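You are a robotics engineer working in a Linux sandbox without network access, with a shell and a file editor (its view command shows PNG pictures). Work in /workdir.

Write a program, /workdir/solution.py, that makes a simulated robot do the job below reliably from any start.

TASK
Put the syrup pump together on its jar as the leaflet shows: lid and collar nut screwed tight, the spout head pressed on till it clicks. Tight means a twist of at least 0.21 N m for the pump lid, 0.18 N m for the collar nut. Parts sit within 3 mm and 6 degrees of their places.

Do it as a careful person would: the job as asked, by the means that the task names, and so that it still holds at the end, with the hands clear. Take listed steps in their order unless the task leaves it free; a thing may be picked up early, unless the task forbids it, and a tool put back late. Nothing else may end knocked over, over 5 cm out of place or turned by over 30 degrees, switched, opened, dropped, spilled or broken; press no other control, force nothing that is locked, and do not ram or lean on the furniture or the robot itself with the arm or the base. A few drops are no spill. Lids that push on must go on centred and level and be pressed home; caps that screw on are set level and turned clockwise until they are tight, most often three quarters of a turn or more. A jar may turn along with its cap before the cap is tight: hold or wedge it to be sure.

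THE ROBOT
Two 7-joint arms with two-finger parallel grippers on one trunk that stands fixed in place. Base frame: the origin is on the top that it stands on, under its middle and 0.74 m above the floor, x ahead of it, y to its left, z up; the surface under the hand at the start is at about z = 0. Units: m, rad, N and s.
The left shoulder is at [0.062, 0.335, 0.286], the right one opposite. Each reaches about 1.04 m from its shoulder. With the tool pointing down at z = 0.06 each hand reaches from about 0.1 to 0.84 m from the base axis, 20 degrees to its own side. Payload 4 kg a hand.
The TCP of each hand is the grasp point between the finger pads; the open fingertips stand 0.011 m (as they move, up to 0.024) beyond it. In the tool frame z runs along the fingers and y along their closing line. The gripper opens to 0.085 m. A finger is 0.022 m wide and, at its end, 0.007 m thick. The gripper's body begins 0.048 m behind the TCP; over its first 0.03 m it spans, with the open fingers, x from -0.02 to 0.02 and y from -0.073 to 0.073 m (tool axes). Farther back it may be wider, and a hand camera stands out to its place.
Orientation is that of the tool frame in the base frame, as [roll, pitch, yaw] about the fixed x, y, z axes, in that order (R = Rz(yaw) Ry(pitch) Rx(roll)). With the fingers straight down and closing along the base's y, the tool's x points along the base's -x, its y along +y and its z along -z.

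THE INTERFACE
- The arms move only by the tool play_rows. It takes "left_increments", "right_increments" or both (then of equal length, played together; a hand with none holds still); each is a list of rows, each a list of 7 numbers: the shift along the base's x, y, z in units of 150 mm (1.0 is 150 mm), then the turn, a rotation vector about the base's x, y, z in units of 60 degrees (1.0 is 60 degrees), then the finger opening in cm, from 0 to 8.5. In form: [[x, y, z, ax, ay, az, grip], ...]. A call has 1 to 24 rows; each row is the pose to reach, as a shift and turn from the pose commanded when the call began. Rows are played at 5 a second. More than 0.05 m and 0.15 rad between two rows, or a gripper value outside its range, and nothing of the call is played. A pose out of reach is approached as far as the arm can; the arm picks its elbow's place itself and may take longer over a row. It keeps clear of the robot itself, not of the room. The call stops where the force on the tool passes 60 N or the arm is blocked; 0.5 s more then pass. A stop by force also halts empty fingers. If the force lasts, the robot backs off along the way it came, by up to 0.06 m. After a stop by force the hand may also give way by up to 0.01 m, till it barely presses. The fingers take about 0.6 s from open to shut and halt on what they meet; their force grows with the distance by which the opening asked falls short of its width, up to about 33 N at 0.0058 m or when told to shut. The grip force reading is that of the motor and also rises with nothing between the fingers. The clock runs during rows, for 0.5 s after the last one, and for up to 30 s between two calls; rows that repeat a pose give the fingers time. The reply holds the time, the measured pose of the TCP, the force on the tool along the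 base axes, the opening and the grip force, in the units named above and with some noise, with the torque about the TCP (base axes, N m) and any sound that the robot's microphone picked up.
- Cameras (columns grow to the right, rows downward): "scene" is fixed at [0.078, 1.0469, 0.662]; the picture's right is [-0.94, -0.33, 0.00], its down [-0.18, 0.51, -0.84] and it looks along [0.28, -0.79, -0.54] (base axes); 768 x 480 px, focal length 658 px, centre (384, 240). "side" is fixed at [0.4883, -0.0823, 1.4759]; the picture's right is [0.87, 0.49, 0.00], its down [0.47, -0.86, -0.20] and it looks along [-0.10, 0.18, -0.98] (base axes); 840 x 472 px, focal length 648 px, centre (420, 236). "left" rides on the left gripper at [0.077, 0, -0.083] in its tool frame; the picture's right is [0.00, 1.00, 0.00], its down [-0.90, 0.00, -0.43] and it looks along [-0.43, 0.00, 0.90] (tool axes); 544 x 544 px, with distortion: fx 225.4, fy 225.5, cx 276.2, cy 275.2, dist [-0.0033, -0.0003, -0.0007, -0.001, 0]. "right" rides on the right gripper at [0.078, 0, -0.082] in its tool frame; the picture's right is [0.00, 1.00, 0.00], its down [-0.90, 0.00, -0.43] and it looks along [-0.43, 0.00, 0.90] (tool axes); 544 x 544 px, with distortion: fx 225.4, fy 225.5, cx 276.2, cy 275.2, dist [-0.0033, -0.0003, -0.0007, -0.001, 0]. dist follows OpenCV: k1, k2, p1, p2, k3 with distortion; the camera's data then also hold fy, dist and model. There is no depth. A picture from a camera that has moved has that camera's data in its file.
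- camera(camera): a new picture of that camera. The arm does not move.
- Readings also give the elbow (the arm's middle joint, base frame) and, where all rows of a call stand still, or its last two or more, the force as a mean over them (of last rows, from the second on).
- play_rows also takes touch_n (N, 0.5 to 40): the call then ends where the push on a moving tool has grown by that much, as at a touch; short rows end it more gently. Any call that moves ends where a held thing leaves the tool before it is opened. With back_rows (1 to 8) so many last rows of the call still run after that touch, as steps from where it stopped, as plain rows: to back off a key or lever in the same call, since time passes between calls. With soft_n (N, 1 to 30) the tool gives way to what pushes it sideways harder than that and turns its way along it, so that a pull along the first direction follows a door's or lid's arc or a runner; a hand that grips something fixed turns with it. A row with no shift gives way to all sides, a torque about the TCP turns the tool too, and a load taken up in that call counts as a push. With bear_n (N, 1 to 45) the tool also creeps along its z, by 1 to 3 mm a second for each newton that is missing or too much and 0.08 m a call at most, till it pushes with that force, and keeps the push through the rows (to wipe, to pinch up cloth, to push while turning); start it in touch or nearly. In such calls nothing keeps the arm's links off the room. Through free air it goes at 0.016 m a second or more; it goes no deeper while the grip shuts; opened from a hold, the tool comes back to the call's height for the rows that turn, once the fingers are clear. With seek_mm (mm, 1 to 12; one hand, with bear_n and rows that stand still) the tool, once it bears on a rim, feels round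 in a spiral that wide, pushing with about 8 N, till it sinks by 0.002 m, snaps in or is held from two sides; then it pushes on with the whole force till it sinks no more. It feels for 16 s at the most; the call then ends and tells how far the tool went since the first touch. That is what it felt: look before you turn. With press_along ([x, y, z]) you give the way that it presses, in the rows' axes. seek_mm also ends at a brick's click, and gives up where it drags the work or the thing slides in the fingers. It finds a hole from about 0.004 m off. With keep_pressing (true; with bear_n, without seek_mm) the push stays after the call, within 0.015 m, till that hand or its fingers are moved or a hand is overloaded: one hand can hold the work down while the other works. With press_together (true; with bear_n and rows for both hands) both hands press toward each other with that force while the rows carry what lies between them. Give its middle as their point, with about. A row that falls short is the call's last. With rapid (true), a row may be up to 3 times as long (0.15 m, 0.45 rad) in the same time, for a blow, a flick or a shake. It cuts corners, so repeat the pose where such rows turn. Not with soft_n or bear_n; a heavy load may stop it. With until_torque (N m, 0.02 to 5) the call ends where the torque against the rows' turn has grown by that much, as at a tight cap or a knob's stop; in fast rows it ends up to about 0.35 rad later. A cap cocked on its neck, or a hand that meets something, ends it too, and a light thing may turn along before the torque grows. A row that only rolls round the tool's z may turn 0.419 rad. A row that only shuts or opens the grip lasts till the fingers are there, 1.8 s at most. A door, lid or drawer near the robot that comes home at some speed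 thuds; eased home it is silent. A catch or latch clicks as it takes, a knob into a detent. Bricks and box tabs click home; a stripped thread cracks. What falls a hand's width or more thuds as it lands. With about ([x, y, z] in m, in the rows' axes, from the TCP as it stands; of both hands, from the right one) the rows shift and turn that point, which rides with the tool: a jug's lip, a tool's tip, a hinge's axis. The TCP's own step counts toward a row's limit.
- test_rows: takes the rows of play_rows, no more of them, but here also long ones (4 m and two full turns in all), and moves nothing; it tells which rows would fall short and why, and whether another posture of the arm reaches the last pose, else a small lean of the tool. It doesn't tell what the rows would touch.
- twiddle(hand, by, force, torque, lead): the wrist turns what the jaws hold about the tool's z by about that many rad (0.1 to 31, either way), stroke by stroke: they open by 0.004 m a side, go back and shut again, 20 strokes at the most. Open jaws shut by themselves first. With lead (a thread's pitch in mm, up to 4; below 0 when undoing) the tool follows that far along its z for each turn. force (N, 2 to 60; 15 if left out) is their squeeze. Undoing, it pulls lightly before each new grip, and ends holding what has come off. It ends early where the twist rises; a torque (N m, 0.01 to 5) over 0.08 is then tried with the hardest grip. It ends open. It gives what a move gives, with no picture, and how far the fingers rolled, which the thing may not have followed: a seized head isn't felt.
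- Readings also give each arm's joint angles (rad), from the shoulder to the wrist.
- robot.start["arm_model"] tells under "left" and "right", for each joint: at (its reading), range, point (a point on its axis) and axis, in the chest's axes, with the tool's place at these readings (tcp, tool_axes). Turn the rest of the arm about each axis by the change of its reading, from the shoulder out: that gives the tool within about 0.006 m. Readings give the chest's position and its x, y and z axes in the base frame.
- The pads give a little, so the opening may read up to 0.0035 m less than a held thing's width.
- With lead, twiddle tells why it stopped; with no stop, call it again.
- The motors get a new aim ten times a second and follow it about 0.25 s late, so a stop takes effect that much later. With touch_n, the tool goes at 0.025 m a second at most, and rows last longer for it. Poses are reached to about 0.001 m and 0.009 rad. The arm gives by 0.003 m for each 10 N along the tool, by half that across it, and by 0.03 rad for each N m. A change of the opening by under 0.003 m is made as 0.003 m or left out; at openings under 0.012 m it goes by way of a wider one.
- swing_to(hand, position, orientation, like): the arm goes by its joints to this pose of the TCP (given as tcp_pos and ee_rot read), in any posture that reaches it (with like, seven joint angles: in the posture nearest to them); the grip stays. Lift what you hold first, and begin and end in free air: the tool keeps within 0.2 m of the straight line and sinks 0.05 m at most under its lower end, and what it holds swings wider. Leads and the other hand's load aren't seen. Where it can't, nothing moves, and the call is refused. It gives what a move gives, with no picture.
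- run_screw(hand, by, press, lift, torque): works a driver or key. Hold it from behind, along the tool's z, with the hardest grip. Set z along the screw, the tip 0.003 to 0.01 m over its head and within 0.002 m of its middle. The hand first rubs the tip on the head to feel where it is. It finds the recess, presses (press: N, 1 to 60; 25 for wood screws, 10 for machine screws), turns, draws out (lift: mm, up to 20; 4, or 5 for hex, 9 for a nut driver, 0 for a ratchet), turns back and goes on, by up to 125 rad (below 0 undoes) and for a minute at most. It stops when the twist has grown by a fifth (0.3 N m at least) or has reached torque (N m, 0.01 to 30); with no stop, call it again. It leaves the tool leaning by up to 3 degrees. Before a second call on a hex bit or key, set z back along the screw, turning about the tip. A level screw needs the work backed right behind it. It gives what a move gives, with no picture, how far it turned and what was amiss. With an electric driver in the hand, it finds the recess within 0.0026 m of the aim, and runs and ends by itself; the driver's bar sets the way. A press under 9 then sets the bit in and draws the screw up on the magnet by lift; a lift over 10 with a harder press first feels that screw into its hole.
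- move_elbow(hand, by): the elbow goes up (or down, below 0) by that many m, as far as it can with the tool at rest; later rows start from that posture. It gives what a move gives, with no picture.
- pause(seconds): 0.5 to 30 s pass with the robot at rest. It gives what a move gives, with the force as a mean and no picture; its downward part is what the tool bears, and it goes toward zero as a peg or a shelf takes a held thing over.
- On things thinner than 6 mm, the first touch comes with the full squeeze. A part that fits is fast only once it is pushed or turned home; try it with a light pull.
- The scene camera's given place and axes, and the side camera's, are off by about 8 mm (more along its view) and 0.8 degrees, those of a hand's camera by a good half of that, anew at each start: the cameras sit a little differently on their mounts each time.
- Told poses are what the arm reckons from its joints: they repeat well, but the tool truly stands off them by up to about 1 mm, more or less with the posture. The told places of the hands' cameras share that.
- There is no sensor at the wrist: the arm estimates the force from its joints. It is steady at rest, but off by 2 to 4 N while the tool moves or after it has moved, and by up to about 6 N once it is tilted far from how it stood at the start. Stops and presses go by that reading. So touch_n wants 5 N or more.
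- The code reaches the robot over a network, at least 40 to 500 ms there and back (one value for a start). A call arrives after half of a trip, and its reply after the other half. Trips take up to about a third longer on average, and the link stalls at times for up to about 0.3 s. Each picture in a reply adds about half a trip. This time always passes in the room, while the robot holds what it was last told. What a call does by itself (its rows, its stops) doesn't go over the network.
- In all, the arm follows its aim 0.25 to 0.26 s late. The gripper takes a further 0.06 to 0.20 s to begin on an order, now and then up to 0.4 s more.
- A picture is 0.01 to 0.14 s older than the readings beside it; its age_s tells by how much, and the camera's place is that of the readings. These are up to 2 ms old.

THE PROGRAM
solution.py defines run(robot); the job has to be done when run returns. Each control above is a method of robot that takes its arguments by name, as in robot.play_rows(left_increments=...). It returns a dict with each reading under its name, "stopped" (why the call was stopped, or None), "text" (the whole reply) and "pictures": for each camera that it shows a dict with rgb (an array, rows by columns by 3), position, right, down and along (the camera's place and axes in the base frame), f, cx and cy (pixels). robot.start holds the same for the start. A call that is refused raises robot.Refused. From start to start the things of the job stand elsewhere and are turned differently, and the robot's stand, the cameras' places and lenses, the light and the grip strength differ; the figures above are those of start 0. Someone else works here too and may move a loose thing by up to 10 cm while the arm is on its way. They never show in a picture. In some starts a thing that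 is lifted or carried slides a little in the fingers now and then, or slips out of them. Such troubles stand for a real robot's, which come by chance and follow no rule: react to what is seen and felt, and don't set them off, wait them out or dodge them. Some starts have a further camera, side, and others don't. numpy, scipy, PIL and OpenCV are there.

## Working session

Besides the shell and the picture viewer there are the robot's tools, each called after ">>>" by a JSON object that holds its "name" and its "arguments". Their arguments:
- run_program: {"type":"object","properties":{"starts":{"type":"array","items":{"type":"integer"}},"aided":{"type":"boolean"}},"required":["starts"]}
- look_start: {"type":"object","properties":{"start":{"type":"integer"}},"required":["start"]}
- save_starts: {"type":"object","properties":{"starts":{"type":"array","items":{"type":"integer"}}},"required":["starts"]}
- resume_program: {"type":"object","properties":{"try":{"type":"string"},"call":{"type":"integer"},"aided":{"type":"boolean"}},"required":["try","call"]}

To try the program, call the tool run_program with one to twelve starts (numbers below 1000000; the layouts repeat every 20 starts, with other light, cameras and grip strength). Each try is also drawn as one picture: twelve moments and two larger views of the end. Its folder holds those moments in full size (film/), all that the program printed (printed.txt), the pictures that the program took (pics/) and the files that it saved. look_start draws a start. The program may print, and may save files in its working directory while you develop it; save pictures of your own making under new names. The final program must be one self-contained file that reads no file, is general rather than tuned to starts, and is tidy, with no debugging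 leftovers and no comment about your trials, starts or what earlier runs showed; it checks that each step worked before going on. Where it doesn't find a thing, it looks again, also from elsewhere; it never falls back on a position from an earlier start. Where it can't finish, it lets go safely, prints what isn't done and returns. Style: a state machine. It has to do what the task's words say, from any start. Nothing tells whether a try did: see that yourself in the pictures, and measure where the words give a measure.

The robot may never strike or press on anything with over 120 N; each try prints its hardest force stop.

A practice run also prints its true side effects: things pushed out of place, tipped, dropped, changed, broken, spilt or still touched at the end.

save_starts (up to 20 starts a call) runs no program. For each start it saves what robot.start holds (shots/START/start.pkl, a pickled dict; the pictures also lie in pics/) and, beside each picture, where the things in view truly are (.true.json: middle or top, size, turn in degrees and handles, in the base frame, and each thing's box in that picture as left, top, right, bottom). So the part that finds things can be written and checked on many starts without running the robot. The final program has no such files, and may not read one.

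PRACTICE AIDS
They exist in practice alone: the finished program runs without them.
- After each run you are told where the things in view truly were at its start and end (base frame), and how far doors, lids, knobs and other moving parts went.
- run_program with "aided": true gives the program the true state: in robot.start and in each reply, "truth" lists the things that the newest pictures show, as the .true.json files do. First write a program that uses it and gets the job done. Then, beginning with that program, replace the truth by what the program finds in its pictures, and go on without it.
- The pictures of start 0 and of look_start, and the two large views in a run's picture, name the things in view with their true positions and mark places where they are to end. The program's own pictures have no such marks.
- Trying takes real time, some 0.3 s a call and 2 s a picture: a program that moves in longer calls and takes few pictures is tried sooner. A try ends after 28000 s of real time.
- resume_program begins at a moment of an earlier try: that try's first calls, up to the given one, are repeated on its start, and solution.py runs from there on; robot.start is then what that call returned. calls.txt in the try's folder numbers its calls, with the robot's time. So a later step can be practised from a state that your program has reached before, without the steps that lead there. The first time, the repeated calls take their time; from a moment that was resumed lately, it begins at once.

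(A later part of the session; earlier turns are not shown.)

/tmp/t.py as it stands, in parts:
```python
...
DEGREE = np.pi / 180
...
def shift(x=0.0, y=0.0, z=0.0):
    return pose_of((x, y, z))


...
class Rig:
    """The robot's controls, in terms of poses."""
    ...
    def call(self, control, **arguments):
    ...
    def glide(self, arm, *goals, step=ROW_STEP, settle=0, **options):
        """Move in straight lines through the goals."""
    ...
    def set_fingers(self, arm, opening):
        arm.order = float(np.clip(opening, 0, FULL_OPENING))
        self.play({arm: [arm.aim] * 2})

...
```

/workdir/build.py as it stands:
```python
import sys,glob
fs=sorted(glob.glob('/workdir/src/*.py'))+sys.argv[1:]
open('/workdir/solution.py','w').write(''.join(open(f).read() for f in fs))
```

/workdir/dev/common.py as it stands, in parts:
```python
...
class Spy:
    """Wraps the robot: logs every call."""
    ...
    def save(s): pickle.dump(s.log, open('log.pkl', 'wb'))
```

>>> {"name": "run_program", "arguments": {"starts": [9,16,12,8], "aided": true}}

```text
start 9: the program ran to its end; ended at 132 s after 57 calls; force stops 0; side effects: none; picture: runs/007_start9/film.png
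truly, at the start (base frame, m): syrup jar middle [0.384, 0.086, 0.058], turned -90.0 degrees; pump barrel middle [0.251, 0.051, 0.014], turned 161.0 degrees; valve ball middle [0.437, -0.016, 0.007], turned 36.0 degrees; pump spring middle [0.281, -0.167, 0.023], turned 126.0 degrees; pump plunger middle [0.428, -0.225, 0.054], turned -78.0 degrees; guide bush middle [0.327, -0.065, 0.013], turned 158.0 degrees; portion ring middle [0.273, -0.229, 0.008], turned 0.0 degrees; pump lid middle [0.411, 0.307, 0.022], turned -22.0 degrees; collar nut middle [0.219, -0.077, 0.014], turned -111.0 degrees; spout head middle [0.251, 0.246, 0.013], turned 159.0 degrees; drain rack middle [0.423, -0.2, 0.027], turned -78.0 degrees; leaflet middle [0.648, 0.344, 0.133], turned -85.0 degrees
truly, at the end (base frame, m): syrup jar middle [0.384, 0.086, 0.058], turned -90.0 degrees; pump barrel middle [0.251, 0.051, 0.014], turned 161.0 degrees; valve ball middle [0.437, -0.016, 0.007], turned 36.0 degrees; pump spring middle [0.281, -0.167, 0.023], turned 126.0 degrees; pump plunger middle [0.428, -0.225, 0.054], turned -78.0 degrees; guide bush middle [0.327, -0.065, 0.013], turned 158.0 degrees; portion ring middle [0.273, -0.229, 0.008], turned 0.0 degrees; pump lid middle [0.384, 0.086, 0.127], turned 169.0 degrees; collar nut middle [0.219, -0.077, 0.014], turned -111.0 degrees; spout head middle [0.251, 0.246, 0.013], turned 159.0 degrees; drain rack middle [0.423, -0.2, 0.027], turned -78.0 degrees; leaflet middle [0.648, 0.344, 0.133], turned -85.0 degrees
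grip #36 t=44.7 p=[0.4111, 0.3071, 0.0385] yaw=-1.698 q7=1.302 F=[-2.9, -2.2, 4.5] T=[0.15, -0.03, -0.27] w=0.0515 g=34.4
{'name': 'pump lid', 'centre': [0.385, 0.087, 0.236], 'size': [0.118, 0.118, 0.043], 'yaw': -14.0, 'tilt': 0, 'foot_top_z': [0.214, 0.257]} #39 t=47.9 p=[0.3848, 0.0866, 0.2525] yaw=-1.569 q7=0.831 F=[-1.3, -0.4, -2.3] T=[-0.07, -0.37, -0.16] w=0.0515 g=34.7
above #44 t=55.9 p=[0.3845, 0.0857, 0.1569] yaw=-1.569 q7=0.791 F=[-0.4, -0.8, -4.0] T=[-0.03, -0.06, -0.08] w=0.0511 g=34.3
   #45 play_rows: stopped in row 7 (left hand): the force on the tool changed by as much as was asked; the commanded pose now lies on the row's line, as far along as the tool got
touch #45 t=57.9 p=[0.3849, 0.0852, 0.1497] yaw=-1.569 q7=0.787 F=[-1.0, 0.6, -0.7] T=[-0.24, -0.3, 0.07] w=0.0511 g=34.7
{'name': 'pump lid', 'centre': [0.384, 0.086, 0.133], 'size': [0.118, 0.118, 0.043], 'yaw': -14.0, 'tilt': 0, 'foot_top_z': [0.111, 0.154]}
variant 2
   #48 twiddle: fingers rolled: 9.006 | strokes: 4
#48 t=94.2 p=[0.3848, 0.0858, 0.1449] yaw=1.99 q7=2.871 F=[-2.0, -0.9, -2.0] T=[-0.02, -0.48, -0.02] w=0.0647 g=0.0
{'name': 'pump lid', 'centre': [0.384, 0.086, 0.127], 'size': [0.118, 0.118, 0.043], 'yaw': -169.0, 'tilt': 0, 'foot_top_z': [0.105, 0.148]} {'name': 'syrup jar', 'centre': [0.384, 0.086, 0.058], 'size': [0.132, 0.132, 0.115], 'yaw': -90.0, 'tilt': 0, 'foot_top_z': [0.0, 0.115]}
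   #50 twiddle: fingers rolled: 0.192 | strokes: 2 | stopped: the twist at the wrist rose to the torque asked for
#50 t=116.2 p=[0.3847, 0.0855, 0.1449] yaw=-1.501 q7=0.581 F=[-0.9, 1.3, -2.4] T=[-0.52, -0.31, -0.3] w=0.0647 g=0.1
{'name': 'pump lid', 'centre': [0.384, 0.086, 0.127], 'size': [0.118, 0.118, 0.043], 'yaw': 172.0, 'tilt': 0, 'foot_top_z': [0.105, 0.148]} {'name': 'syrup jar', 'centre': [0.384, 0.086, 0.058], 'size': [0.132, 0.132, 0.115], 'yaw': -90.0, 'tilt': 0, 'foot_top_z': [0.0, 0.115]}
   #52 twiddle: fingers rolled: 0.017 | strokes: 2 | stopped: the twist at the wrist rose to the torque asked for
#52 t=128.8 p=[0.3847, 0.0858, 0.1447] yaw=-1.55 q7=0.625 F=[-1.7, 0.5, -0.6] T=[-0.08, -0.34, -0.03] w=0.0647 g=0.1
{'name': 'pump lid', 'centre': [0.384, 0.086, 0.127], 'size': [0.118, 0.118, 0.043], 'yaw': 169.0, 'tilt': 0, 'foot_top_z': [0.105, 0.148]} {'name': 'syrup jar', 'centre': [0.384, 0.086, 0.058], 'size': [0.132, 0.132, 0.115], 'yaw': -90.0, 'tilt': 0, 'foot_top_z': [0.0, 0.115]}

start 16: the program ran to its end; ended at 133 s after 89 calls; force stops 0; side effects: none; picture: runs/007_start16/film.png
truly, at the start (base frame, m): syrup jar middle [0.371, 0.016, 0.058], turned -86.0 degrees; pump barrel middle [0.473, -0.094, 0.014], turned -161.0 degrees; valve ball middle [0.368, -0.153, 0.007], turned 32.0 degrees; pump spring middle [0.203, -0.202, 0.023], turned 77.0 degrees; pump plunger middle [0.419, -0.251, 0.054], turned -86.0 degrees; guide bush middle [0.176, 0.05, 0.013], turned 151.0 degrees; portion ring middle [0.503, -0.01, 0.008], turned -14.0 degrees; pump lid middle [0.335, 0.231, 0.022], turned 112.0 degrees; collar nut middle [0.227, -0.083, 0.014], turned 43.0 degrees; spout head middle [0.195, 0.419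, 0.013], turned 76.0 degrees; drain rack middle [0.417, -0.226, 0.027], turned -86.0 degrees; leaflet middle [0.64, 0.304, 0.133], turned -86.0 degrees
truly, at the end (base frame, m): syrup jar middle [0.372, 0.016, 0.058], turned -86.0 degrees; pump barrel middle [0.473, -0.094, 0.014], turned -161.0 degrees; valve ball middle [0.368, -0.153, 0.007], turned 32.0 degrees; pump spring middle [0.203, -0.202, 0.023], turned 77.0 degrees; pump plunger middle [0.419, -0.251, 0.054], turned -86.0 degrees; guide bush middle [0.176, 0.05, 0.013], turned 151.0 degrees; portion ring middle [0.503, -0.01, 0.008], turned -14.0 degrees; pump lid middle [0.372, 0.016, 0.127], turned -64.0 degrees; collar nut middle [0.227, -0.083, 0.014], turned 43.0 degrees; spout head middle [0.195, 0.419, 0.013], turned 76.0 degrees; drain rack middle [0.417, -0.226, 0.027], turned -86.0 degrees; leaflet middle [0.64, 0.304, 0.133], turned -86.0 degrees
ot_top_z': [0.109, 0.152]} {'name': 'syrup jar', 'centre': [0.371, 0.016, 0.058], 'size': [0.132, 0.132, 0.115], 'yaw': -86.0, 'tilt': 0, 'foot_top_z': [0.0, 0.115]}
#65 t=93.3 p=[0.3709, 0.0156, 0.1427] yaw=-2.531 q7=1.459 F=[-2.7, 1.9, 9.7] T=[0.16, 0.02, 0.17] w=0.0517 g=36.9
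#66 t=95.0 p=[0.371, 0.0161, 0.1424] yaw=-3.131 q7=1.951 F=[-1.7, 1.4, 9.3] T=[0.29, 0.23, 0.16] w=0.0517 g=36.4
#67 t=96.7 p=[0.3711, 0.0166, 0.1419] yaw=2.55 q7=2.442 F=[-1.5, 4.8, 9.6] T=[-0.58, 0.49, 0.12] w=0.0517 g=36.7
#68 t=98.4 p=[0.3715, 0.0169, 0.1413] yaw=1.955 q7=2.932 F=[-0.1, 4.1, 8.8] T=[0.05, 0.2, 0.13] w=0.0517 g=36.6
{'name': 'pump lid', 'centre': [0.371, 0.016, 0.129], 'size': [0.118, 0.118, 0.043], 'yaw': 153.0, 'tilt': 0, 'foot_top_z': [0.108, 0.151]} {'name': 'syrup jar', 'centre': [0.371, 0.016, 0.058], 'size': [0.132, 0.132, 0.115], 'yaw': -86.0, 'tilt': 0, 'foot_top_z': [0.0, 0.115]}
#73 t=108.4 p=[0.3714, 0.0156, 0.1416] yaw=-2.529 q7=1.431 F=[0.2, 1.5, 12.2] T=[0.23, 0.42, 0.08] w=0.0513 g=36.1
#74 t=110.1 p=[0.3712, 0.016, 0.1414] yaw=-3.129 q7=1.922 F=[-1.9, 1.0, 6.1] T=[0.14, -0.11, 0.03] w=0.0513 g=36.6
#75 t=111.8 p=[0.3713, 0.0164, 0.141] yaw=2.555 q7=2.412 F=[-1.7, 4.3, 13.0] T=[0.38, -0.16, 0.16] w=0.0513 g=36.7
#76 t=113.5 p=[0.3718, 0.0165, 0.1405] yaw=1.952 q7=2.911 F=[-2.2, 3.5, 11.4] T=[0.26, -0.19, 0.11] w=0.0513 g=36.4
{'name': 'pump lid', 'centre': [0.372, 0.016, 0.128], 'size': [0.118, 0.118, 0.043], 'yaw': 55.0, 'tilt': 0, 'foot_top_z': [0.106, 0.15]} {'name': 'syrup jar', 'centre': [0.372, 0.016, 0.058], 'size': [0.132, 0.132, 0.115], 'yaw': -86.0, 'tilt': 0, 'foot_top_z': [0.0, 0.115]}
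#81 t=123.4 p=[0.3712, 0.0153, 0.1404] yaw=-2.528 q7=1.407 F=[-3.1, 1.4, 8.3] T=[-0.1, -0.26, 0.07] w=0.0521 g=36.8
#82 t=125.1 p=[0.371, 0.016, 0.1399] yaw=-3.131 q7=1.902 F=[-2.4, 4.5, 12.4] T=[0.0, 0.07, 0.13] w=0.0521 g=37.2
#83 t=127.2 p=[0.3712, 0.0164, 0.1394] yaw=2.555 q7=2.391 F=[-1.0, 0.9, 9.5] T=[0.61, -0.02, 0.09] w=0.0521 g=36.8
   #84 play_rows: stopped in row 5 (left hand): the torque grew by the amount asked; the commanded pose is now the measured one
#84 t=129.5 p=[0.3717, 0.0166, 0.1391] yaw=1.969 q7=2.873 F=[1.4, -0.1, 0.4] T=[0.2, -0.03, -0.2] w=0.0521 g=36.7
{'name': 'pump lid', 'centre': [0.372, 0.016, 0.127], 'size': [0.118, 0.118, 0.043], 'yaw': -64.0, 'tilt': 0, 'foot_top_z': [0.105, 0.148]} {'name': 'syrup jar', 'centre': [0.372, 0.016, 0.058], 'size': [0.132, 0.132, 0.115], 'yaw': -86.0, 'tilt': 0, 'foot_top_z': [0.0, 0.115]}

start 12: the program ran to its end; ended at 67 s after 59 calls; force stops 0; side effects: none; picture: runs/007_start12/film.png
truly, at the start (base frame, m): syrup jar middle [0.448, -0.124, 0.058], turned 80.0 degrees; pump barrel middle [0.257, -0.122, 0.016], turned -2.0 degrees; valve ball middle [0.247, -0.03, 0.015], turned 36.0 degrees; pump spring middle [0.392, 0.19, 0.023], turned -53.0 degrees; pump plunger middle [0.225, -0.08, 0.054], turned -144.0 degrees; guide bush middle [0.621, -0.039, 0.013], turned -103.0 degrees; portion ring middle [0.517, 0.127, 0.008], turned 164.0 degrees; pump lid middle [0.736, -0.102, 0.022], turned 69.0 degrees; collar nut middle [0.421, 0.04, 0.014], turned -56.0 degrees; spout head middle [0.549, 0.219, 0.013], turned 13.0 degrees; leaflet middle [0.623, -0.339, 0.133], turned -177.0 degrees; drain rack middle [0.245, -0.065, 0.027], turned -144.0 degrees
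truly, at the end (base frame, m): syrup jar middle [0.448, -0.124, 0.058], turned 80.0 degrees; pump barrel middle [0.257, -0.122, 0.016], turned -2.0 degrees; valve ball middle [0.247, -0.03, 0.015], turned 36.0 degrees; pump spring middle [0.392, 0.19, 0.023], turned -53.0 degrees; pump plunger middle [0.225, -0.08, 0.054], turned -144.0 degrees; guide bush middle [0.621, -0.039, 0.013], turned -103.0 degrees; portion ring middle [0.517, 0.127, 0.008], turned 164.0 degrees; pump lid middle [0.834, -0.103, 0.022], turned 70.0 degrees; collar nut middle [0.421, 0.04, 0.014], turned -56.0 degrees; spout head middle [0.549, 0.219, 0.013], turned 13.0 degrees; drain rack middle [0.245, -0.065, 0.027], turned -144.0 degrees; leaflet middle [0.623, -0.339, 0.133], turned -177.0 degrees
   #35 play_rows: right hand out of reach, approached as far as the arm can: row 1 (row 1: joint 4 at its end (1 is at the shoulder); short by 0.025 m and 0.0 rad)
grip #36 t=40.9 p=[0.751, -0.1027, 0.0875] yaw=2.775 q7=2.457 F=[0.1, 0.4, -0.7] T=[0.06, 0.13, -0.17] w=0.0 g=33.3
{'name': 'pump lid', 'centre': [0.834, -0.103, 0.022], 'size': [0.118, 0.118, 0.043], 'yaw': 70.0, 'tilt': 0, 'foot_top_z': [0.0, 0.043]} #41 t=48.4 p=[0.4482, -0.1246, 0.2531] yaw=2.698 q7=2.213 F=[0.5, -1.0, -2.4] T=[0.21, 0.22, -0.11] w=0.0 g=33.6
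above #46 t=54.8 p=[0.4479, -0.1234, 0.1575] yaw=2.706 q7=2.234 F=[1.1, 2.2, -0.5] T=[-0.25, -0.03, -0.24] w=0.0 g=33.7
touch #47 t=57.9 p=[0.4475, -0.1237, 0.133] yaw=2.706 q7=2.232 F=[0.2, 0.0, -0.8] T=[0.12, 0.1, -0.01] w=0.0 g=34.3
{'name': 'pump lid', 'centre': [0.834, -0.103, 0.022], 'size': [0.118, 0.118, 0.043], 'yaw': 70.0, 'tilt': 0, 'foot_top_z': [0.0, 0.043]}
variant 0
   #50 twiddle: fingers rolled: 0.0 | strokes: 0 | stopped: the jaws are shut, and hold nothing
#50 t=60.1 p=[0.4477, -0.1238, 0.1331] yaw=2.707 q7=2.232 F=[0.2, 0.0, -0.8] T=[0.13, 0.08, -0.03] w=0.0 g=33.8
{'name': 'pump lid', 'centre': [0.834, -0.103, 0.022], 'size': [0.118, 0.118, 0.043], 'yaw': 70.0, 'tilt': 0, 'foot_top_z': [0.0, 0.043]} {'name': 'syrup jar', 'centre': [0.448, -0.124, 0.058], 'size': [0.132, 0.132, 0.115], 'yaw': 80.0, 'tilt': 0, 'foot_top_z': [0.0, 0.115]}
   #52 twiddle: fingers rolled: 0.0 | strokes: 0 | stopped: the jaws are shut, and hold nothing
#52 t=62.3 p=[0.4477, -0.1238, 0.1331] yaw=2.707 q7=2.232 F=[0.2, -0.1, -0.8] T=[0.14, 0.06, 0.01] w=0.0 g=34.3
{'name': 'pump lid', 'centre': [0.834, -0.103, 0.022], 'size': [0.118, 0.118, 0.043], 'yaw': 70.0, 'tilt': 0, 'foot_top_z': [0.0, 0.043]} {'name': 'syrup jar', 'centre': [0.448, -0.124, 0.058], 'size': [0.132, 0.132, 0.115], 'yaw': 80.0, 'tilt': 0, 'foot_top_z': [0.0, 0.115]}
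   #54 twiddle: fingers rolled: 0.0 | strokes: 0 | stopped: the jaws are shut, and hold nothing
#54 t=64.4 p=[0.4477, -0.1237, 0.1332] yaw=2.707 q7=2.232 F=[0.2, 0.1, -0.8] T=[0.12, 0.06, -0.01] w=0.0 g=33.2
{'name': 'pump lid', 'centre': [0.834, -0.103, 0.022], 'size': [0.118, 0.118, 0.043], 'yaw': 70.0, 'tilt': 0, 'foot_top_z': [0.0, 0.043]} {'name': 'syrup jar', 'centre': [0.448, -0.124, 0.058], 'size': [0.132, 0.132, 0.115], 'yaw': 80.0, 'tilt': 0, 'foot_top_z': [0.0, 0.115]}

start 8: the program ran to its end; ended at 129 s after 88 calls; force stops 0; side effects: none; picture: runs/007_start8/film.png
truly, at the start (base frame, m): syrup jar middle [0.274, 0.041, 0.058], turned -86.0 degrees; pump barrel middle [0.33, -0.34, 0.014], turned -36.0 degrees; valve ball middle [0.188, -0.103, 0.007], turned -76.0 degrees; pump spring middle [0.561, -0.142, 0.023], turned -16.0 degrees; pump plunger middle [0.329, -0.187, 0.054], turned -88.0 degrees; guide bush middle [0.415, -0.23, 0.013], turned -130.0 degrees; portion ring middle [0.269, -0.288, 0.008], turned 75.0 degrees; pump lid middle [0.332, 0.223, 0.022], turned 6.0 degrees; collar nut middle [0.156, 0.282, 0.014], turned -1.0 degrees; spout head middle [0.503, -0.036, 0.013], turned -59.0 degrees; leaflet middle [0.637, 0.292, 0.133], turned -89.0 degrees; drain rack middle [0.328, -0.162, 0.027], turned -88.0 degrees
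truly, at the end (base frame, m): syrup jar middle [0.274, 0.041, 0.058], turned -86.0 degrees; pump barrel middle [0.33, -0.34, 0.014], turned -36.0 degrees; valve ball middle [0.188, -0.103, 0.007], turned -76.0 degrees; pump spring middle [0.561, -0.142, 0.023], turned -16.0 degrees; pump plunger middle [0.329, -0.187, 0.054], turned -88.0 degrees; guide bush middle [0.415, -0.23, 0.013], turned -130.0 degrees; portion ring middle [0.269, -0.288, 0.008], turned 75.0 degrees; pump lid middle [0.274, 0.041, 0.127], turned -173.0 degrees; collar nut middle [0.156, 0.282, 0.014], turned -1.0 degrees; spout head middle [0.503, -0.036, 0.013], turned -59.0 degrees; drain rack middle [0.328, -0.162, 0.027], turned -88.0 degrees
_top_z': [0.0, 0.115]}
#64 t=90.1 p=[0.2743, 0.0404, 0.1421] yaw=-2.266 q7=1.117 F=[-1.2, 0.6, 11.4] T=[0.14, 0.14, 0.16] w=0.0515 g=46.4
#65 t=91.8 p=[0.2744, 0.0403, 0.1418] yaw=-2.871 q7=1.607 F=[-1.7, 2.1, 10.6] T=[-0.05, 0.04, 0.06] w=0.0515 g=46.6
#66 t=93.5 p=[0.2743, 0.0403, 0.1414] yaw=2.814 q7=2.089 F=[-2.6, 1.2, 11.6] T=[-0.05, -0.01, 0.15] w=0.0515 g=46.6
#67 t=95.3 p=[0.2744, 0.0403, 0.141] yaw=2.216 q7=2.56 F=[-1.2, 0.1, 7.4] T=[0.06, -0.03, 0.15] w=0.0515 g=46.7
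{'name': 'pump lid', 'centre': [0.274, 0.041, 0.129], 'size': [0.118, 0.118, 0.043], 'yaw': 31.0, 'tilt': 0, 'foot_top_z': [0.107, 0.15]} {'name': 'syrup jar', 'centre': [0.274, 0.041, 0.058], 'size': [0.132, 0.132, 0.115], 'yaw': -86.0, 'tilt': 0, 'foot_top_z': [0.0, 0.115]}
#72 t=104.9 p=[0.2743, 0.0402, 0.1405] yaw=-2.265 q7=1.087 F=[-0.7, -1.0, 8.5] T=[0.25, 0.21, -0.02] w=0.0512 g=47.0
#73 t=106.7 p=[0.2743, 0.0403, 0.1402] yaw=-2.871 q7=1.576 F=[-0.4, -1.9, 8.6] T=[1.1, 0.09, 0.01] w=0.0512 g=46.9
#74 t=108.3 p=[0.2743, 0.0404, 0.1398] yaw=2.81 q7=2.058 F=[-0.8, 1.4, 7.7] T=[0.14, 0.12, -0.04] w=0.0512 g=46.2
#75 t=110.0 p=[0.2743, 0.0404, 0.1394] yaw=2.213 q7=2.522 F=[-1.0, 2.4, 11.6] T=[-0.03, 0.08, 0.11] w=0.0512 g=46.5
{'name': 'pump lid', 'centre': [0.274, 0.041, 0.127], 'size': [0.118, 0.118, 0.043], 'yaw': -108.0, 'tilt': 0, 'foot_top_z': [0.106, 0.149]} {'name': 'syrup jar', 'centre': [0.274, 0.041, 0.058], 'size': [0.132, 0.132, 0.115], 'yaw': -86.0, 'tilt': 0, 'foot_top_z': [0.0, 0.115]}
#80 t=120.3 p=[0.2742, 0.04, 0.1391] yaw=-2.269 q7=1.054 F=[-2.3, -0.9, 10.6] T=[0.38, 0.02, 0.01] w=0.0515 g=46.6
#81 t=122.4 p=[0.2739, 0.0402, 0.1389] yaw=-2.861 q7=1.527 F=[-2.0, 0.3, 13.1] T=[0.4, 0.03, 0.22] w=0.0515 g=46.8
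   #82 play_rows: stopped in row 3 (left hand): the torque grew by the amount asked; the commanded pose is now the measured one
#82 t=124.1 p=[0.2737, 0.0403, 0.1387] yaw=3.112 q7=1.773 F=[-2.5, 1.4, 1.4] T=[-0.53, -0.02, -0.25] w=0.0515 g=45.8
   #83 play_rows: stopped in row 2 (left hand): the torque grew by the amount asked; the commanded pose is now the measured one
#83 t=125.1 p=[0.2738, 0.0403, 0.1388] yaw=3.065 q7=1.81 F=[-2.2, 2.9, 5.0] T=[-0.54, -0.08, -0.12] w=0.0507 g=44.1
{'name': 'pump lid', 'centre': [0.274, 0.041, 0.127], 'size': [0.118, 0.118, 0.043], 'yaw': -173.0, 'tilt': 0, 'foot_top_z': [0.105, 0.148]} {'name': 'syrup jar', 'centre': [0.274, 0.041, 0.058], 'size': [0.132, 0.132, 0.115], 'yaw': -86.0, 'tilt': 0, 'foot_top_z': [0.0, 0.115]}
```

View /workdir/runs/007_start9/film.png

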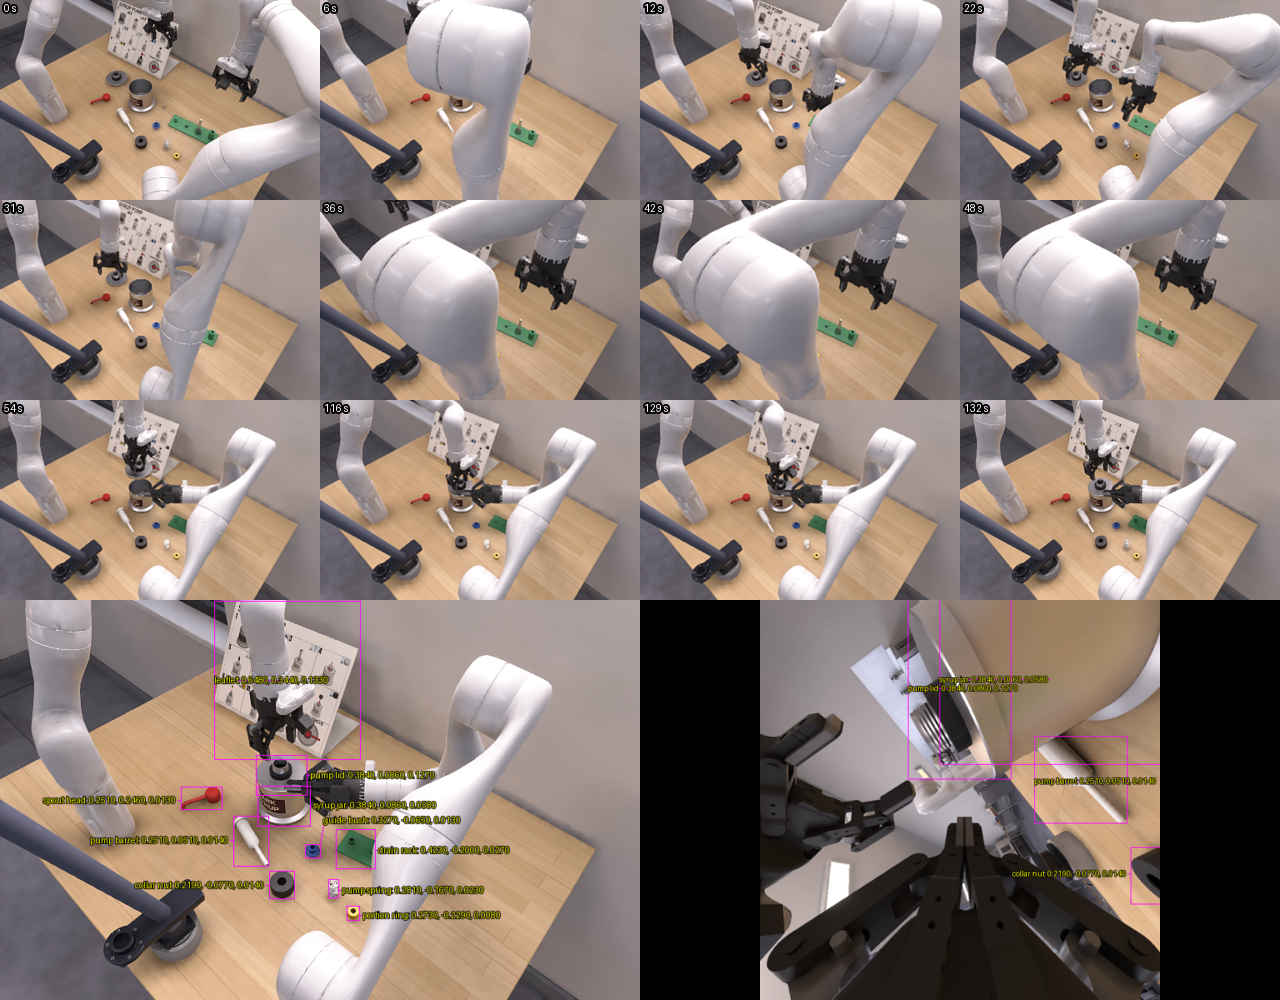

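```bash
cd /workdir && cat > dev/show.py <<'EOF'
import sys, pickle, numpy as np, cv2
def pics(run):
    L = pickle.load(open(f'/workdir/runs/{run}/log.pkl','rb')); out=[]; last=L[0]['reply']
    for e in L:
        r=e['reply']
        if 'clock' in r: last=r
        if e['call']=='camera':
            for k,p in r['pictures'].items(): out.append(dict(n=e['n'],tag=e['tag'],cam=k,pic=p,last=last,truth=r.get('truth')))
    return out
def sheet(ims, cols, path):
    h=max(i.shape[0] for i in ims); w=max(i.shape[1] for i in ims); rows=-(-len(ims)//cols)
    S=np.zeros((rows*h,cols*w,3),np.uint8)
    for k,i in enumerate(ims): S[k//cols*h:k//cols*h+i.shape[0],k%cols*w:k%cols*w+i.shape[1]]=i
    cv2.imwrite(path,S[...,::-1])
def label(im,t):
    im=np.ascontiguousarray(im).copy(); cv2.putText(im,t,(4,14),0,0.45,(0,0,0),3); cv2.putText(im,t,(4,14),0,0.45,(255,255,0),1); return im
if __name__=='__main__':
    P=pics(sys.argv[1])
    if len(sys.argv)==2:
        for i,p in enumerate(P): print(i,p['n'],p['tag'],p['cam'])
    else:
        idx=[int(a) for a in sys.argv[2].split(',')]
        sheet([label(P[i]['pic']['rgb'],f"{i} {P[i]['tag']} {P[i]['cam']}") for i in idx],int(sys.argv[3]) if len(sys.argv)>3 else 3,'/workdir/view/s.png')
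EOF
python3 dev/show.py 007_start9 | tr '\n' ';' ; python3 dev/show.py 007_start9 20,21,22,23,24,25 3; cat runs/007_start9/calls.txt | tail -30 | cut -c1-150
```

```text
0 2 survey0 left;1 3 survey0 right;2 5 survey1 left;3 6 survey1 right;4 8 survey2 left;5 9 survey2 right;6 11 cal3 left;7 12 cal3 right;8 14 cal4 left;9 15 cal4 right;10 17 cal5 left;11 18 cal5 right;12 20 cal6 left;13 21 cal6 right;14 23 cal7 left;15 24 cal7 right;16 26 cal8 left;17 27 cal8 right;18 30 cal9 left;19 31 cal9 right;20 34 lid hover left;21 37 lid grip left;22 39 lid held left;23 41 lid side right;24 43 jar side right;25 46 lid on left;26 47 lid on right;27 49 twiddled right;28 51 twiddled right;29 53 twiddled right;30 56 after left;31 57 after right;28 30.6 s play_rows
29 32.8 s play_rows
30 32.9 s camera
31 33.1 s camera
32 36.3 s play_rows
33 40.7 s play_rows
34 40.8 s camera
35 42.0 s play_rows
36 44.7 s play_rows
37 44.8 s camera
38 47.9 s play_rows
39 48.0 s camera
40 51.6 s play_rows
41 51.7 s camera
42 53.8 s play_rows
43 53.9 s camera
44 55.9 s play_rows
45 57.9 s play_rows
46 58.1 s camera
47 58.2 s camera
48 94.2 s twiddle
49 94.3 s camera
50 116.2 s twiddle
51 116.3 s camera
52 128.8 s twiddle
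53 128.9 s camera
54 130.2 s play_rows
55 131.2 s play_rows
56 131.3 s camera
57 131.5 s camera
```

View /workdir/view/s.png

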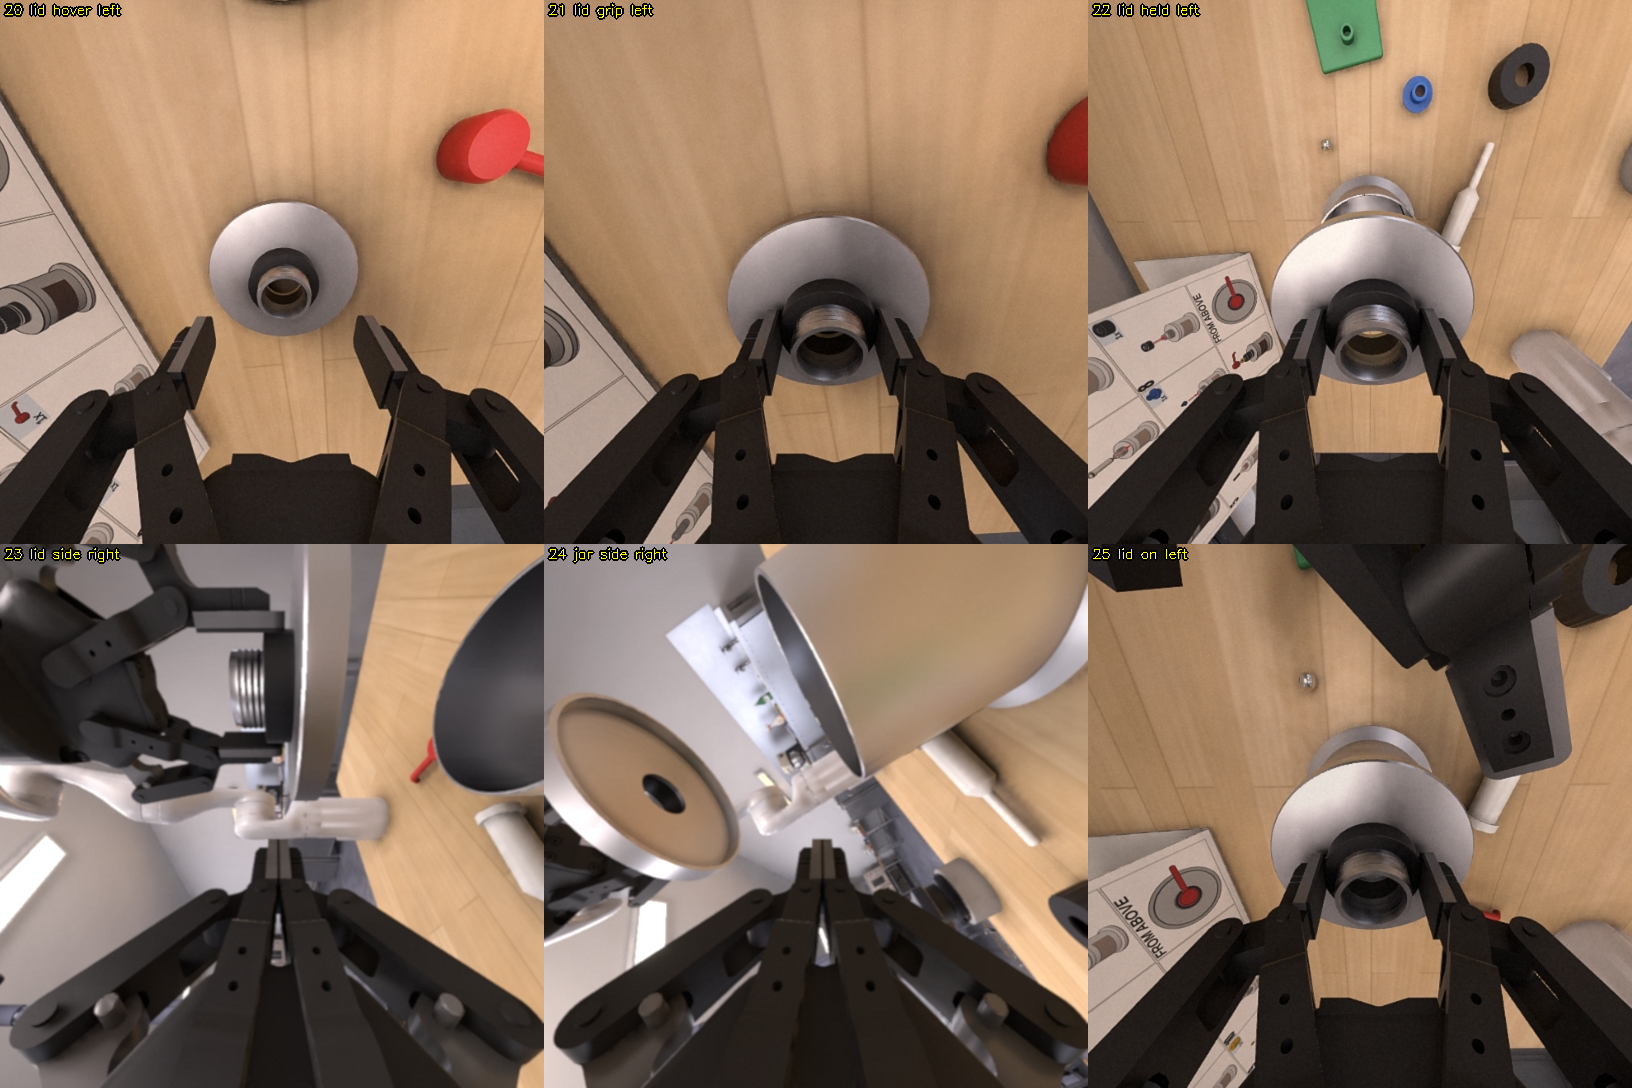

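```bash
cd /workdir && python3 - <<'EOF'
import pickle
L=pickle.load(open('runs/007_start8/log.pkl','rb'))
for e in L[44:]:
    r=e['reply']; t={x['name']:x for x in r.get('truth',[])}
    print(e['n'],e['call'],len(t),t.get('pump lid',{}).get('yaw'),t.get('pump lid',{}).get('foot_top_z'),r.get('left_ft_torque'),r.get('left_ee_rot'))
print(L[-8]['reply'].keys()); print(L[-8]['reply']['text'])
L=pickle.load(open('runs/007_start9/log.pkl','rb'))
print(L[50]['reply']['text'])
EOF
grep -n "stopped\|touch\|above" runs/007_start16/printed.txt runs/007_start8/printed.txt | cut -c1-220
```

```text
44 play_rows 12 4.0 [0.118, 0.162] [0.13, 0.03, 0.1] [-3.14, 0.0, -3.072]
45 play_rows 12 4.0 [0.111, 0.154] [-0.59, -0.03, 0.07] [-3.141, 0.002, -3.072]
46 camera 12 4.0 [0.111, 0.154] None None
47 camera 12 4.0 [0.111, 0.154] None None
48 play_rows 12 -11.0 [0.111, 0.154] [0.28, 0.05, 0.04] [-3.14, 0.005, 2.962]
49 play_rows 12 -25.0 [0.111, 0.154] [-0.02, 0.1, 0.12] [-3.14, 0.005, 2.709]
50 play_rows 12 -40.0 [0.111, 0.154] [-0.03, 0.23, 0.21] [-3.14, 0.002, 2.459]
51 play_rows 12 -54.0 [0.11, 0.153] [0.18, 0.23, 0.26] [-3.14, 0.004, 2.213]
52 camera 12 -54.0 [0.11, 0.153] None None
53 play_rows 12 -54.0 [0.11, 0.153] [0.11, 0.1, 0.25] [-3.14, 0.004, 2.215]
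54 play_rows 12 -54.0 [0.11, 0.153] [0.24, -0.12, 0.07] [3.136, -0.005, -1.672]
55 play_rows 12 -54.0 [0.11, 0.154] [0.12, -0.08, 0.01] [3.138, -0.007, -1.674]
56 play_rows 12 -88.0 [0.11, 0.153] [0.11, -0.04, 0.02] [3.138, -0.009, -2.269]
57 play_rows 12 -122.0 [0.11, 0.153] [-0.22, -0.08, 0.17] [-3.139, -0.007, -2.868]
58 play_rows 12 -157.0 [0.109, 0.152] [0.44, -0.17, 0.14] [-3.136, -0.002, 2.812]
59 play_rows 12 169.0 [0.109, 0.152] [0.34, -0.26, -0.01] [-3.136, 0.0, 2.215]
60 camera 12 169.0 [0.109, 0.152] None None
61 play_rows 12 169.0 [0.109, 0.152] [0.1, -0.01, 0.03] [-3.136, 0.0, 2.215]
62 play_rows 12 169.0 [0.109, 0.152] [0.1, -0.18, 0.16] [-3.142, -0.005, -1.669]
63 play_rows 12 168.0 [0.109, 0.152] [0.03, 0.14, 0.01] [-3.14, -0.009, -1.672]
64 play_rows 12 134.0 [0.109, 0.152] [0.14, 0.14, 0.16] [-3.138, -0.009, -2.266]
65 play_rows 12 99.0 [0.108, 0.151] [-0.05, 0.04, 0.06] [-3.136, 0.0, -2.871]
66 play_rows 12 65.0 [0.108, 0.151] [-0.05, -0.01, 0.15] [-3.134, 0.005, 2.814]
67 play_rows 12 31.0 [0.107, 0.15] [0.06, -0.03, 0.15] [-3.135, 0.009, 2.216]
68 camera 12 31.0 [0.107, 0.15] None None
69 play_rows 12 31.0 [0.107, 0.15] [0.12, -0.06, 0.12] [-3.135, 0.009, 2.215]
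70 play_rows 12 31.0 [0.107, 0.15] [0.06, -0.01, 0.02] [3.136, -0.016, -1.669]
71 play_rows 12 30.0 [0.107, 0.15] [-0.08, 0.13, 0.04] [3.141, -0.018, -1.67]
72 play_rows 12 -4.0 [0.107, 0.15] [0.25, 0.21, -0.02] [-3.138, -0.012, -2.265]
73 play_rows 12 -39.0 [0.107, 0.15] [1.1, 0.09, 0.01] [-3.135, -0.004, -2.871]
74 play_rows 12 -73.0 [0.106, 0.149] [0.14, 0.12, -0.04] [-3.133, -0.002, 2.81]
75 play_rows 12 -108.0 [0.106, 0.149] [-0.03, 0.08, 0.11] [-3.135, 0.001, 2.213]
76 camera 12 -108.0 [0.106, 0.149] None None
77 play_rows 12 -108.0 [0.106, 0.149] [0.23, 0.02, 0.11] [-3.136, 0.002, 2.213]
78 play_rows 12 -91.0 [0.106, 0.149] [0.06, -0.12, 0.03] [-3.136, -0.005, -1.674]
79 play_rows 12 -92.0 [0.106, 0.149] [0.06, 0.01, 0.1] [-3.138, -0.012, -1.67]
80 play_rows 12 -126.0 [0.106, 0.149] [0.38, 0.02, 0.01] [-3.137, -0.007, -2.269]
81 play_rows 12 -160.0 [0.105, 0.148] [0.4, 0.03, 0.22] [-3.134, 0.002, -2.861]
82 play_rows 12 -176.0 [0.105, 0.148] [-0.53, -0.02, -0.25] [-3.14, 0.003, 3.112]
83 play_rows 12 -173.0 [0.105, 0.148] [-0.54, -0.08, -0.12] [3.141, 0.004, 3.065]
84 camera 12 -173.0 [0.105, 0.148] None None
85 play_rows 12 -173.0 [0.105, 0.148] [0.08, -0.24, 0.05] [-3.14, 0.003, 3.07]
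86 play_rows 11 -173.0 [0.105, 0.148] [0.15, -0.15, -0.02] [-3.138, 0.005, 3.07]
87 camera 11 -173.0 [0.105, 0.148] None None
88 camera 11 -173.0 [0.105, 0.148] None None
dict_keys(['stopped', 'text', 'clock', 'left_tcp_pos', 'left_ee_rot', 'left_ft_force', 'left_ft_torque', 'left_gripper_width', 'left_grip_force', 'left_joint angles', 'left_elbow', 'right_tcp_pos', 'right_ee_rot', 'right_ft_force', 'right_ft_torque', 'right_gripper_width', 'right_grip_force', 'right_joint angles', 'right_elbow', "left joints allow a turn about the tool's z of", 'chest position', 'chest axes', 'truth', 'pictures'])
clock: 122.4
left_tcp_pos: [0.2739, 0.0402, 0.1389]
left_ee_rot: [-3.134, 0.002, -2.861]
left_ft_force: [-2.0, 0.3, 13.1]
left_ft_torque: [0.4, 0.03, 0.22]
left_gripper_width: 0.0515
left_grip_force: 46.8
left_joint angles: [0.424, 0.447, -0.677, 2.03, 0.393, 0.787, 1.527]
left_elbow: [0.225, 0.263, 0.6669]
right_tcp_pos: [0.2631, -0.0491, 0.1605]
right_ee_rot: [-1.712, 0.525, 0.761]
right_ft_force: [0.6, -1.8, 2.3]
right_ft_torque: [-0.31, -0.04, -0.31]
right_gripper_width: 0.0
right_grip_force: 37.9
right_joint angles: [0.143, 1.03, -0.037, 1.869, -0.885, 1.578, 0.831]
right_elbow: [0.418, -0.2838, 0.5029]
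left joints allow a turn about the tool's z of: [2.443, -6.109]
chest position: [-0.0001, -0.0, 0.286]
chest axes: [[1.0, 0.0, 0.0001], [0.0, 1.0, 0.0], [-0.0001, 0.0, 1.0]]
clock: 116.2
left_tcp_pos: [0.3847, 0.0855, 0.1449]
left_ee_rot: [-3.133, 0.0, -1.501]
left_ft_force: [-0.9, 1.3, -2.4]
left_mean force: [-0.91, 1.33, -2.41]
left_ft_torque: [-0.52, -0.31, -0.3]
left_gripper_width: 0.0647
left_grip_force: 0.1
left_joint angles: [0.318, 0.475, -0.457, 1.881, 0.283, 0.841, 0.581]
left_elbow: [0.2421, 0.276, 0.6611]
right_tcp_pos: [0.3497, 0.0019, 0.1607]
right_ee_rot: [-1.714, 0.522, 0.499]
right_ft_force: [0.8, -1.6, -0.8]
right_mean force: [0.69, -1.54, -0.65]
right_ft_torque: [0.1, 0.1, -0.22]
right_gripper_width: 0.0
right_grip_force: 25.5
right_joint angles: [0.065, 1.052, -0.141, 1.778, -1.077, 1.478, 0.707]
right_elbow: [0.425, -0.312, 0.495]
chest position: [0.0001, -0.0001, 0.2857]
chest axes: [[1.0, 0.0, 0.0], [0.0, 1.0, 0.0], [0.0, 0.0, 1.0]]
fingers rolled: 0.192
strokes: 2
stopped: the twist at the wrist rose to the torque asked for
runs/007_start16/printed.txt:3:above #45 t=60.5 p=[0.3705, 0.0156, 0.1574] yaw=2.946 q7=2.283 F=[0.5, 0.6, -1.7] T=[-0.02, 0.18, 0.14] w=0.0517 g=36.4
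runs/007_start16/printed.txt:4:   #46 play_rows: stopped in row 8 (left hand): the force on the tool changed by as much as was asked; the commanded pose now lies on the row's line, as far along as the tool got
runs/007_start16/printed.txt:5:touch #46 t=62.8 p=[0.3711, 0.0165, 0.1497] yaw=2.946 q7=2.276 F=[0.3, -0.4, -1.2] T=[0.23, -0.02, 0.16] w=0.0517 g=36.5
runs/007_start16/printed.txt:31:   #84 play_rows: stopped in row 5 (left hand): the torque grew by the amount asked; the commanded pose is now the measured one
runs/007_start8/printed.txt:3:above #44 t=58.0 p=[0.2733, 0.0411, 0.1569] yaw=-3.072 q7=1.861 F=[-0.6, 0.0, -1.3] T=[0.13, 0.03, 0.1] w=0.0521 g=47.0
runs/007_start8/printed.txt:4:   #45 play_rows: stopped in row 7 (left hand): the force on the tool changed by as much as was asked; the commanded pose now lies on the row's line, as far along as the tool got
runs/007_start8/printed.txt:5:touch #45 t=60.0 p=[0.2741, 0.0403, 0.1496] yaw=-3.072 q7=1.847 F=[-0.9, 2.1, -0.3] T=[-0.59, -0.03, 0.07] w=0.0521 g=46.6
runs/007_start8/printed.txt:30:   #82 play_rows: stopped in row 3 (left hand): the torque grew by the amount asked; the commanded pose is now the measured one
runs/007_start8/printed.txt:32:   #83 play_rows: stopped in row 2 (left hand): the torque grew by the amount asked; the commanded pose is now the measured one
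```

```bash
cd /workdir && python3 - <<'EOF'
import pickle
L=pickle.load(open('runs/007_start8/log.pkl','rb'))
for e in L[67:80]:
    r=e['reply']; print(e['n'],e['call'],r.get('clock'),r.get('left_tcp_pos'),r.get('left_gripper_width'),r.get('left_ft_force'))
EOF
cat > dev/exp2.py <<'EOF'
def run(robot):
    print(robot.start.keys())
    if 'arm_model' not in robot.start: robot.start['arm_model'] = pickle.load(open('/workdir/runs/007_start8/log.pkl','rb'))[0]['reply']['arm_model']
    spy = Spy(robot); rig = Rig(spy); arm = rig.arms[0]; arm.order = 0
    def show(tag):
        t = {x['name']: x for x in spy.last['truth']}; l = spy.last
        print(tag, 'hand %.1f' % (l['left_ee_rot'][2] / DEGREE), 'lid', t['pump lid']['yaw'], t['pump lid']['foot_top_z'][0], 'jar', t['syrup jar']['yaw'], 'Tz', l['left_ft_torque'][2], 'Fz', l['left_ft_force'][2], 'w', l['left_gripper_width'], l['left_tcp_pos'][2])
    show('start'); T = arm.aim = arm.aim; a = 0
    rig.glide(arm, shift(z=0.002) @ T); T = arm.aim
    for i in range(30):
        d = 0.2 if i < 2 else 0.04; a += d
        rows = dict(left_increments=[[0, 0, -d * 0.004 / 6.283 / 0.15, 0, 0, -d / 1.0472, 0]])
        rig.call('play_rows', **rows); show('%.2f' % a)
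    arm.aim = arm.pose; rig.set_fingers(arm, 0.075); show('open')
    spy.save()
EOF
python3 build.py dev/common.py dev/exp2.py
```

```text
67 play_rows 95.3 [0.2744, 0.0403, 0.141] 0.0515 [-1.2, 0.1, 7.4]
68 camera None None None None
69 play_rows 97.4 [0.2744, 0.0404, 0.141] 0.07 [-0.7, -0.3, 0.3]
70 play_rows 101.7 [0.274, 0.041, 0.1374] 0.07 [-1.3, -0.6, 0.3]
71 play_rows 103.2 [0.2744, 0.0403, 0.1409] 0.0512 [-1.1, 0.6, 5.7]
72 play_rows 104.9 [0.2743, 0.0402, 0.1405] 0.0512 [-0.7, -1.0, 8.5]
73 play_rows 106.7 [0.2743, 0.0403, 0.1402] 0.0512 [-0.4, -1.9, 8.6]
74 play_rows 108.3 [0.2743, 0.0404, 0.1398] 0.0512 [-0.8, 1.4, 7.7]
75 play_rows 110.0 [0.2743, 0.0404, 0.1394] 0.0512 [-1.0, 2.4, 11.6]
76 camera None None None None
77 play_rows 112.4 [0.2743, 0.0404, 0.1394] 0.0708 [-0.8, -1.6, 0.7]
78 play_rows 116.7 [0.274, 0.0407, 0.135] 0.0708 [-1.4, 0.2, 0.7]
79 play_rows 118.7 [0.2744, 0.04, 0.1395] 0.0515 [-2.8, 0.1, 8.8]
```

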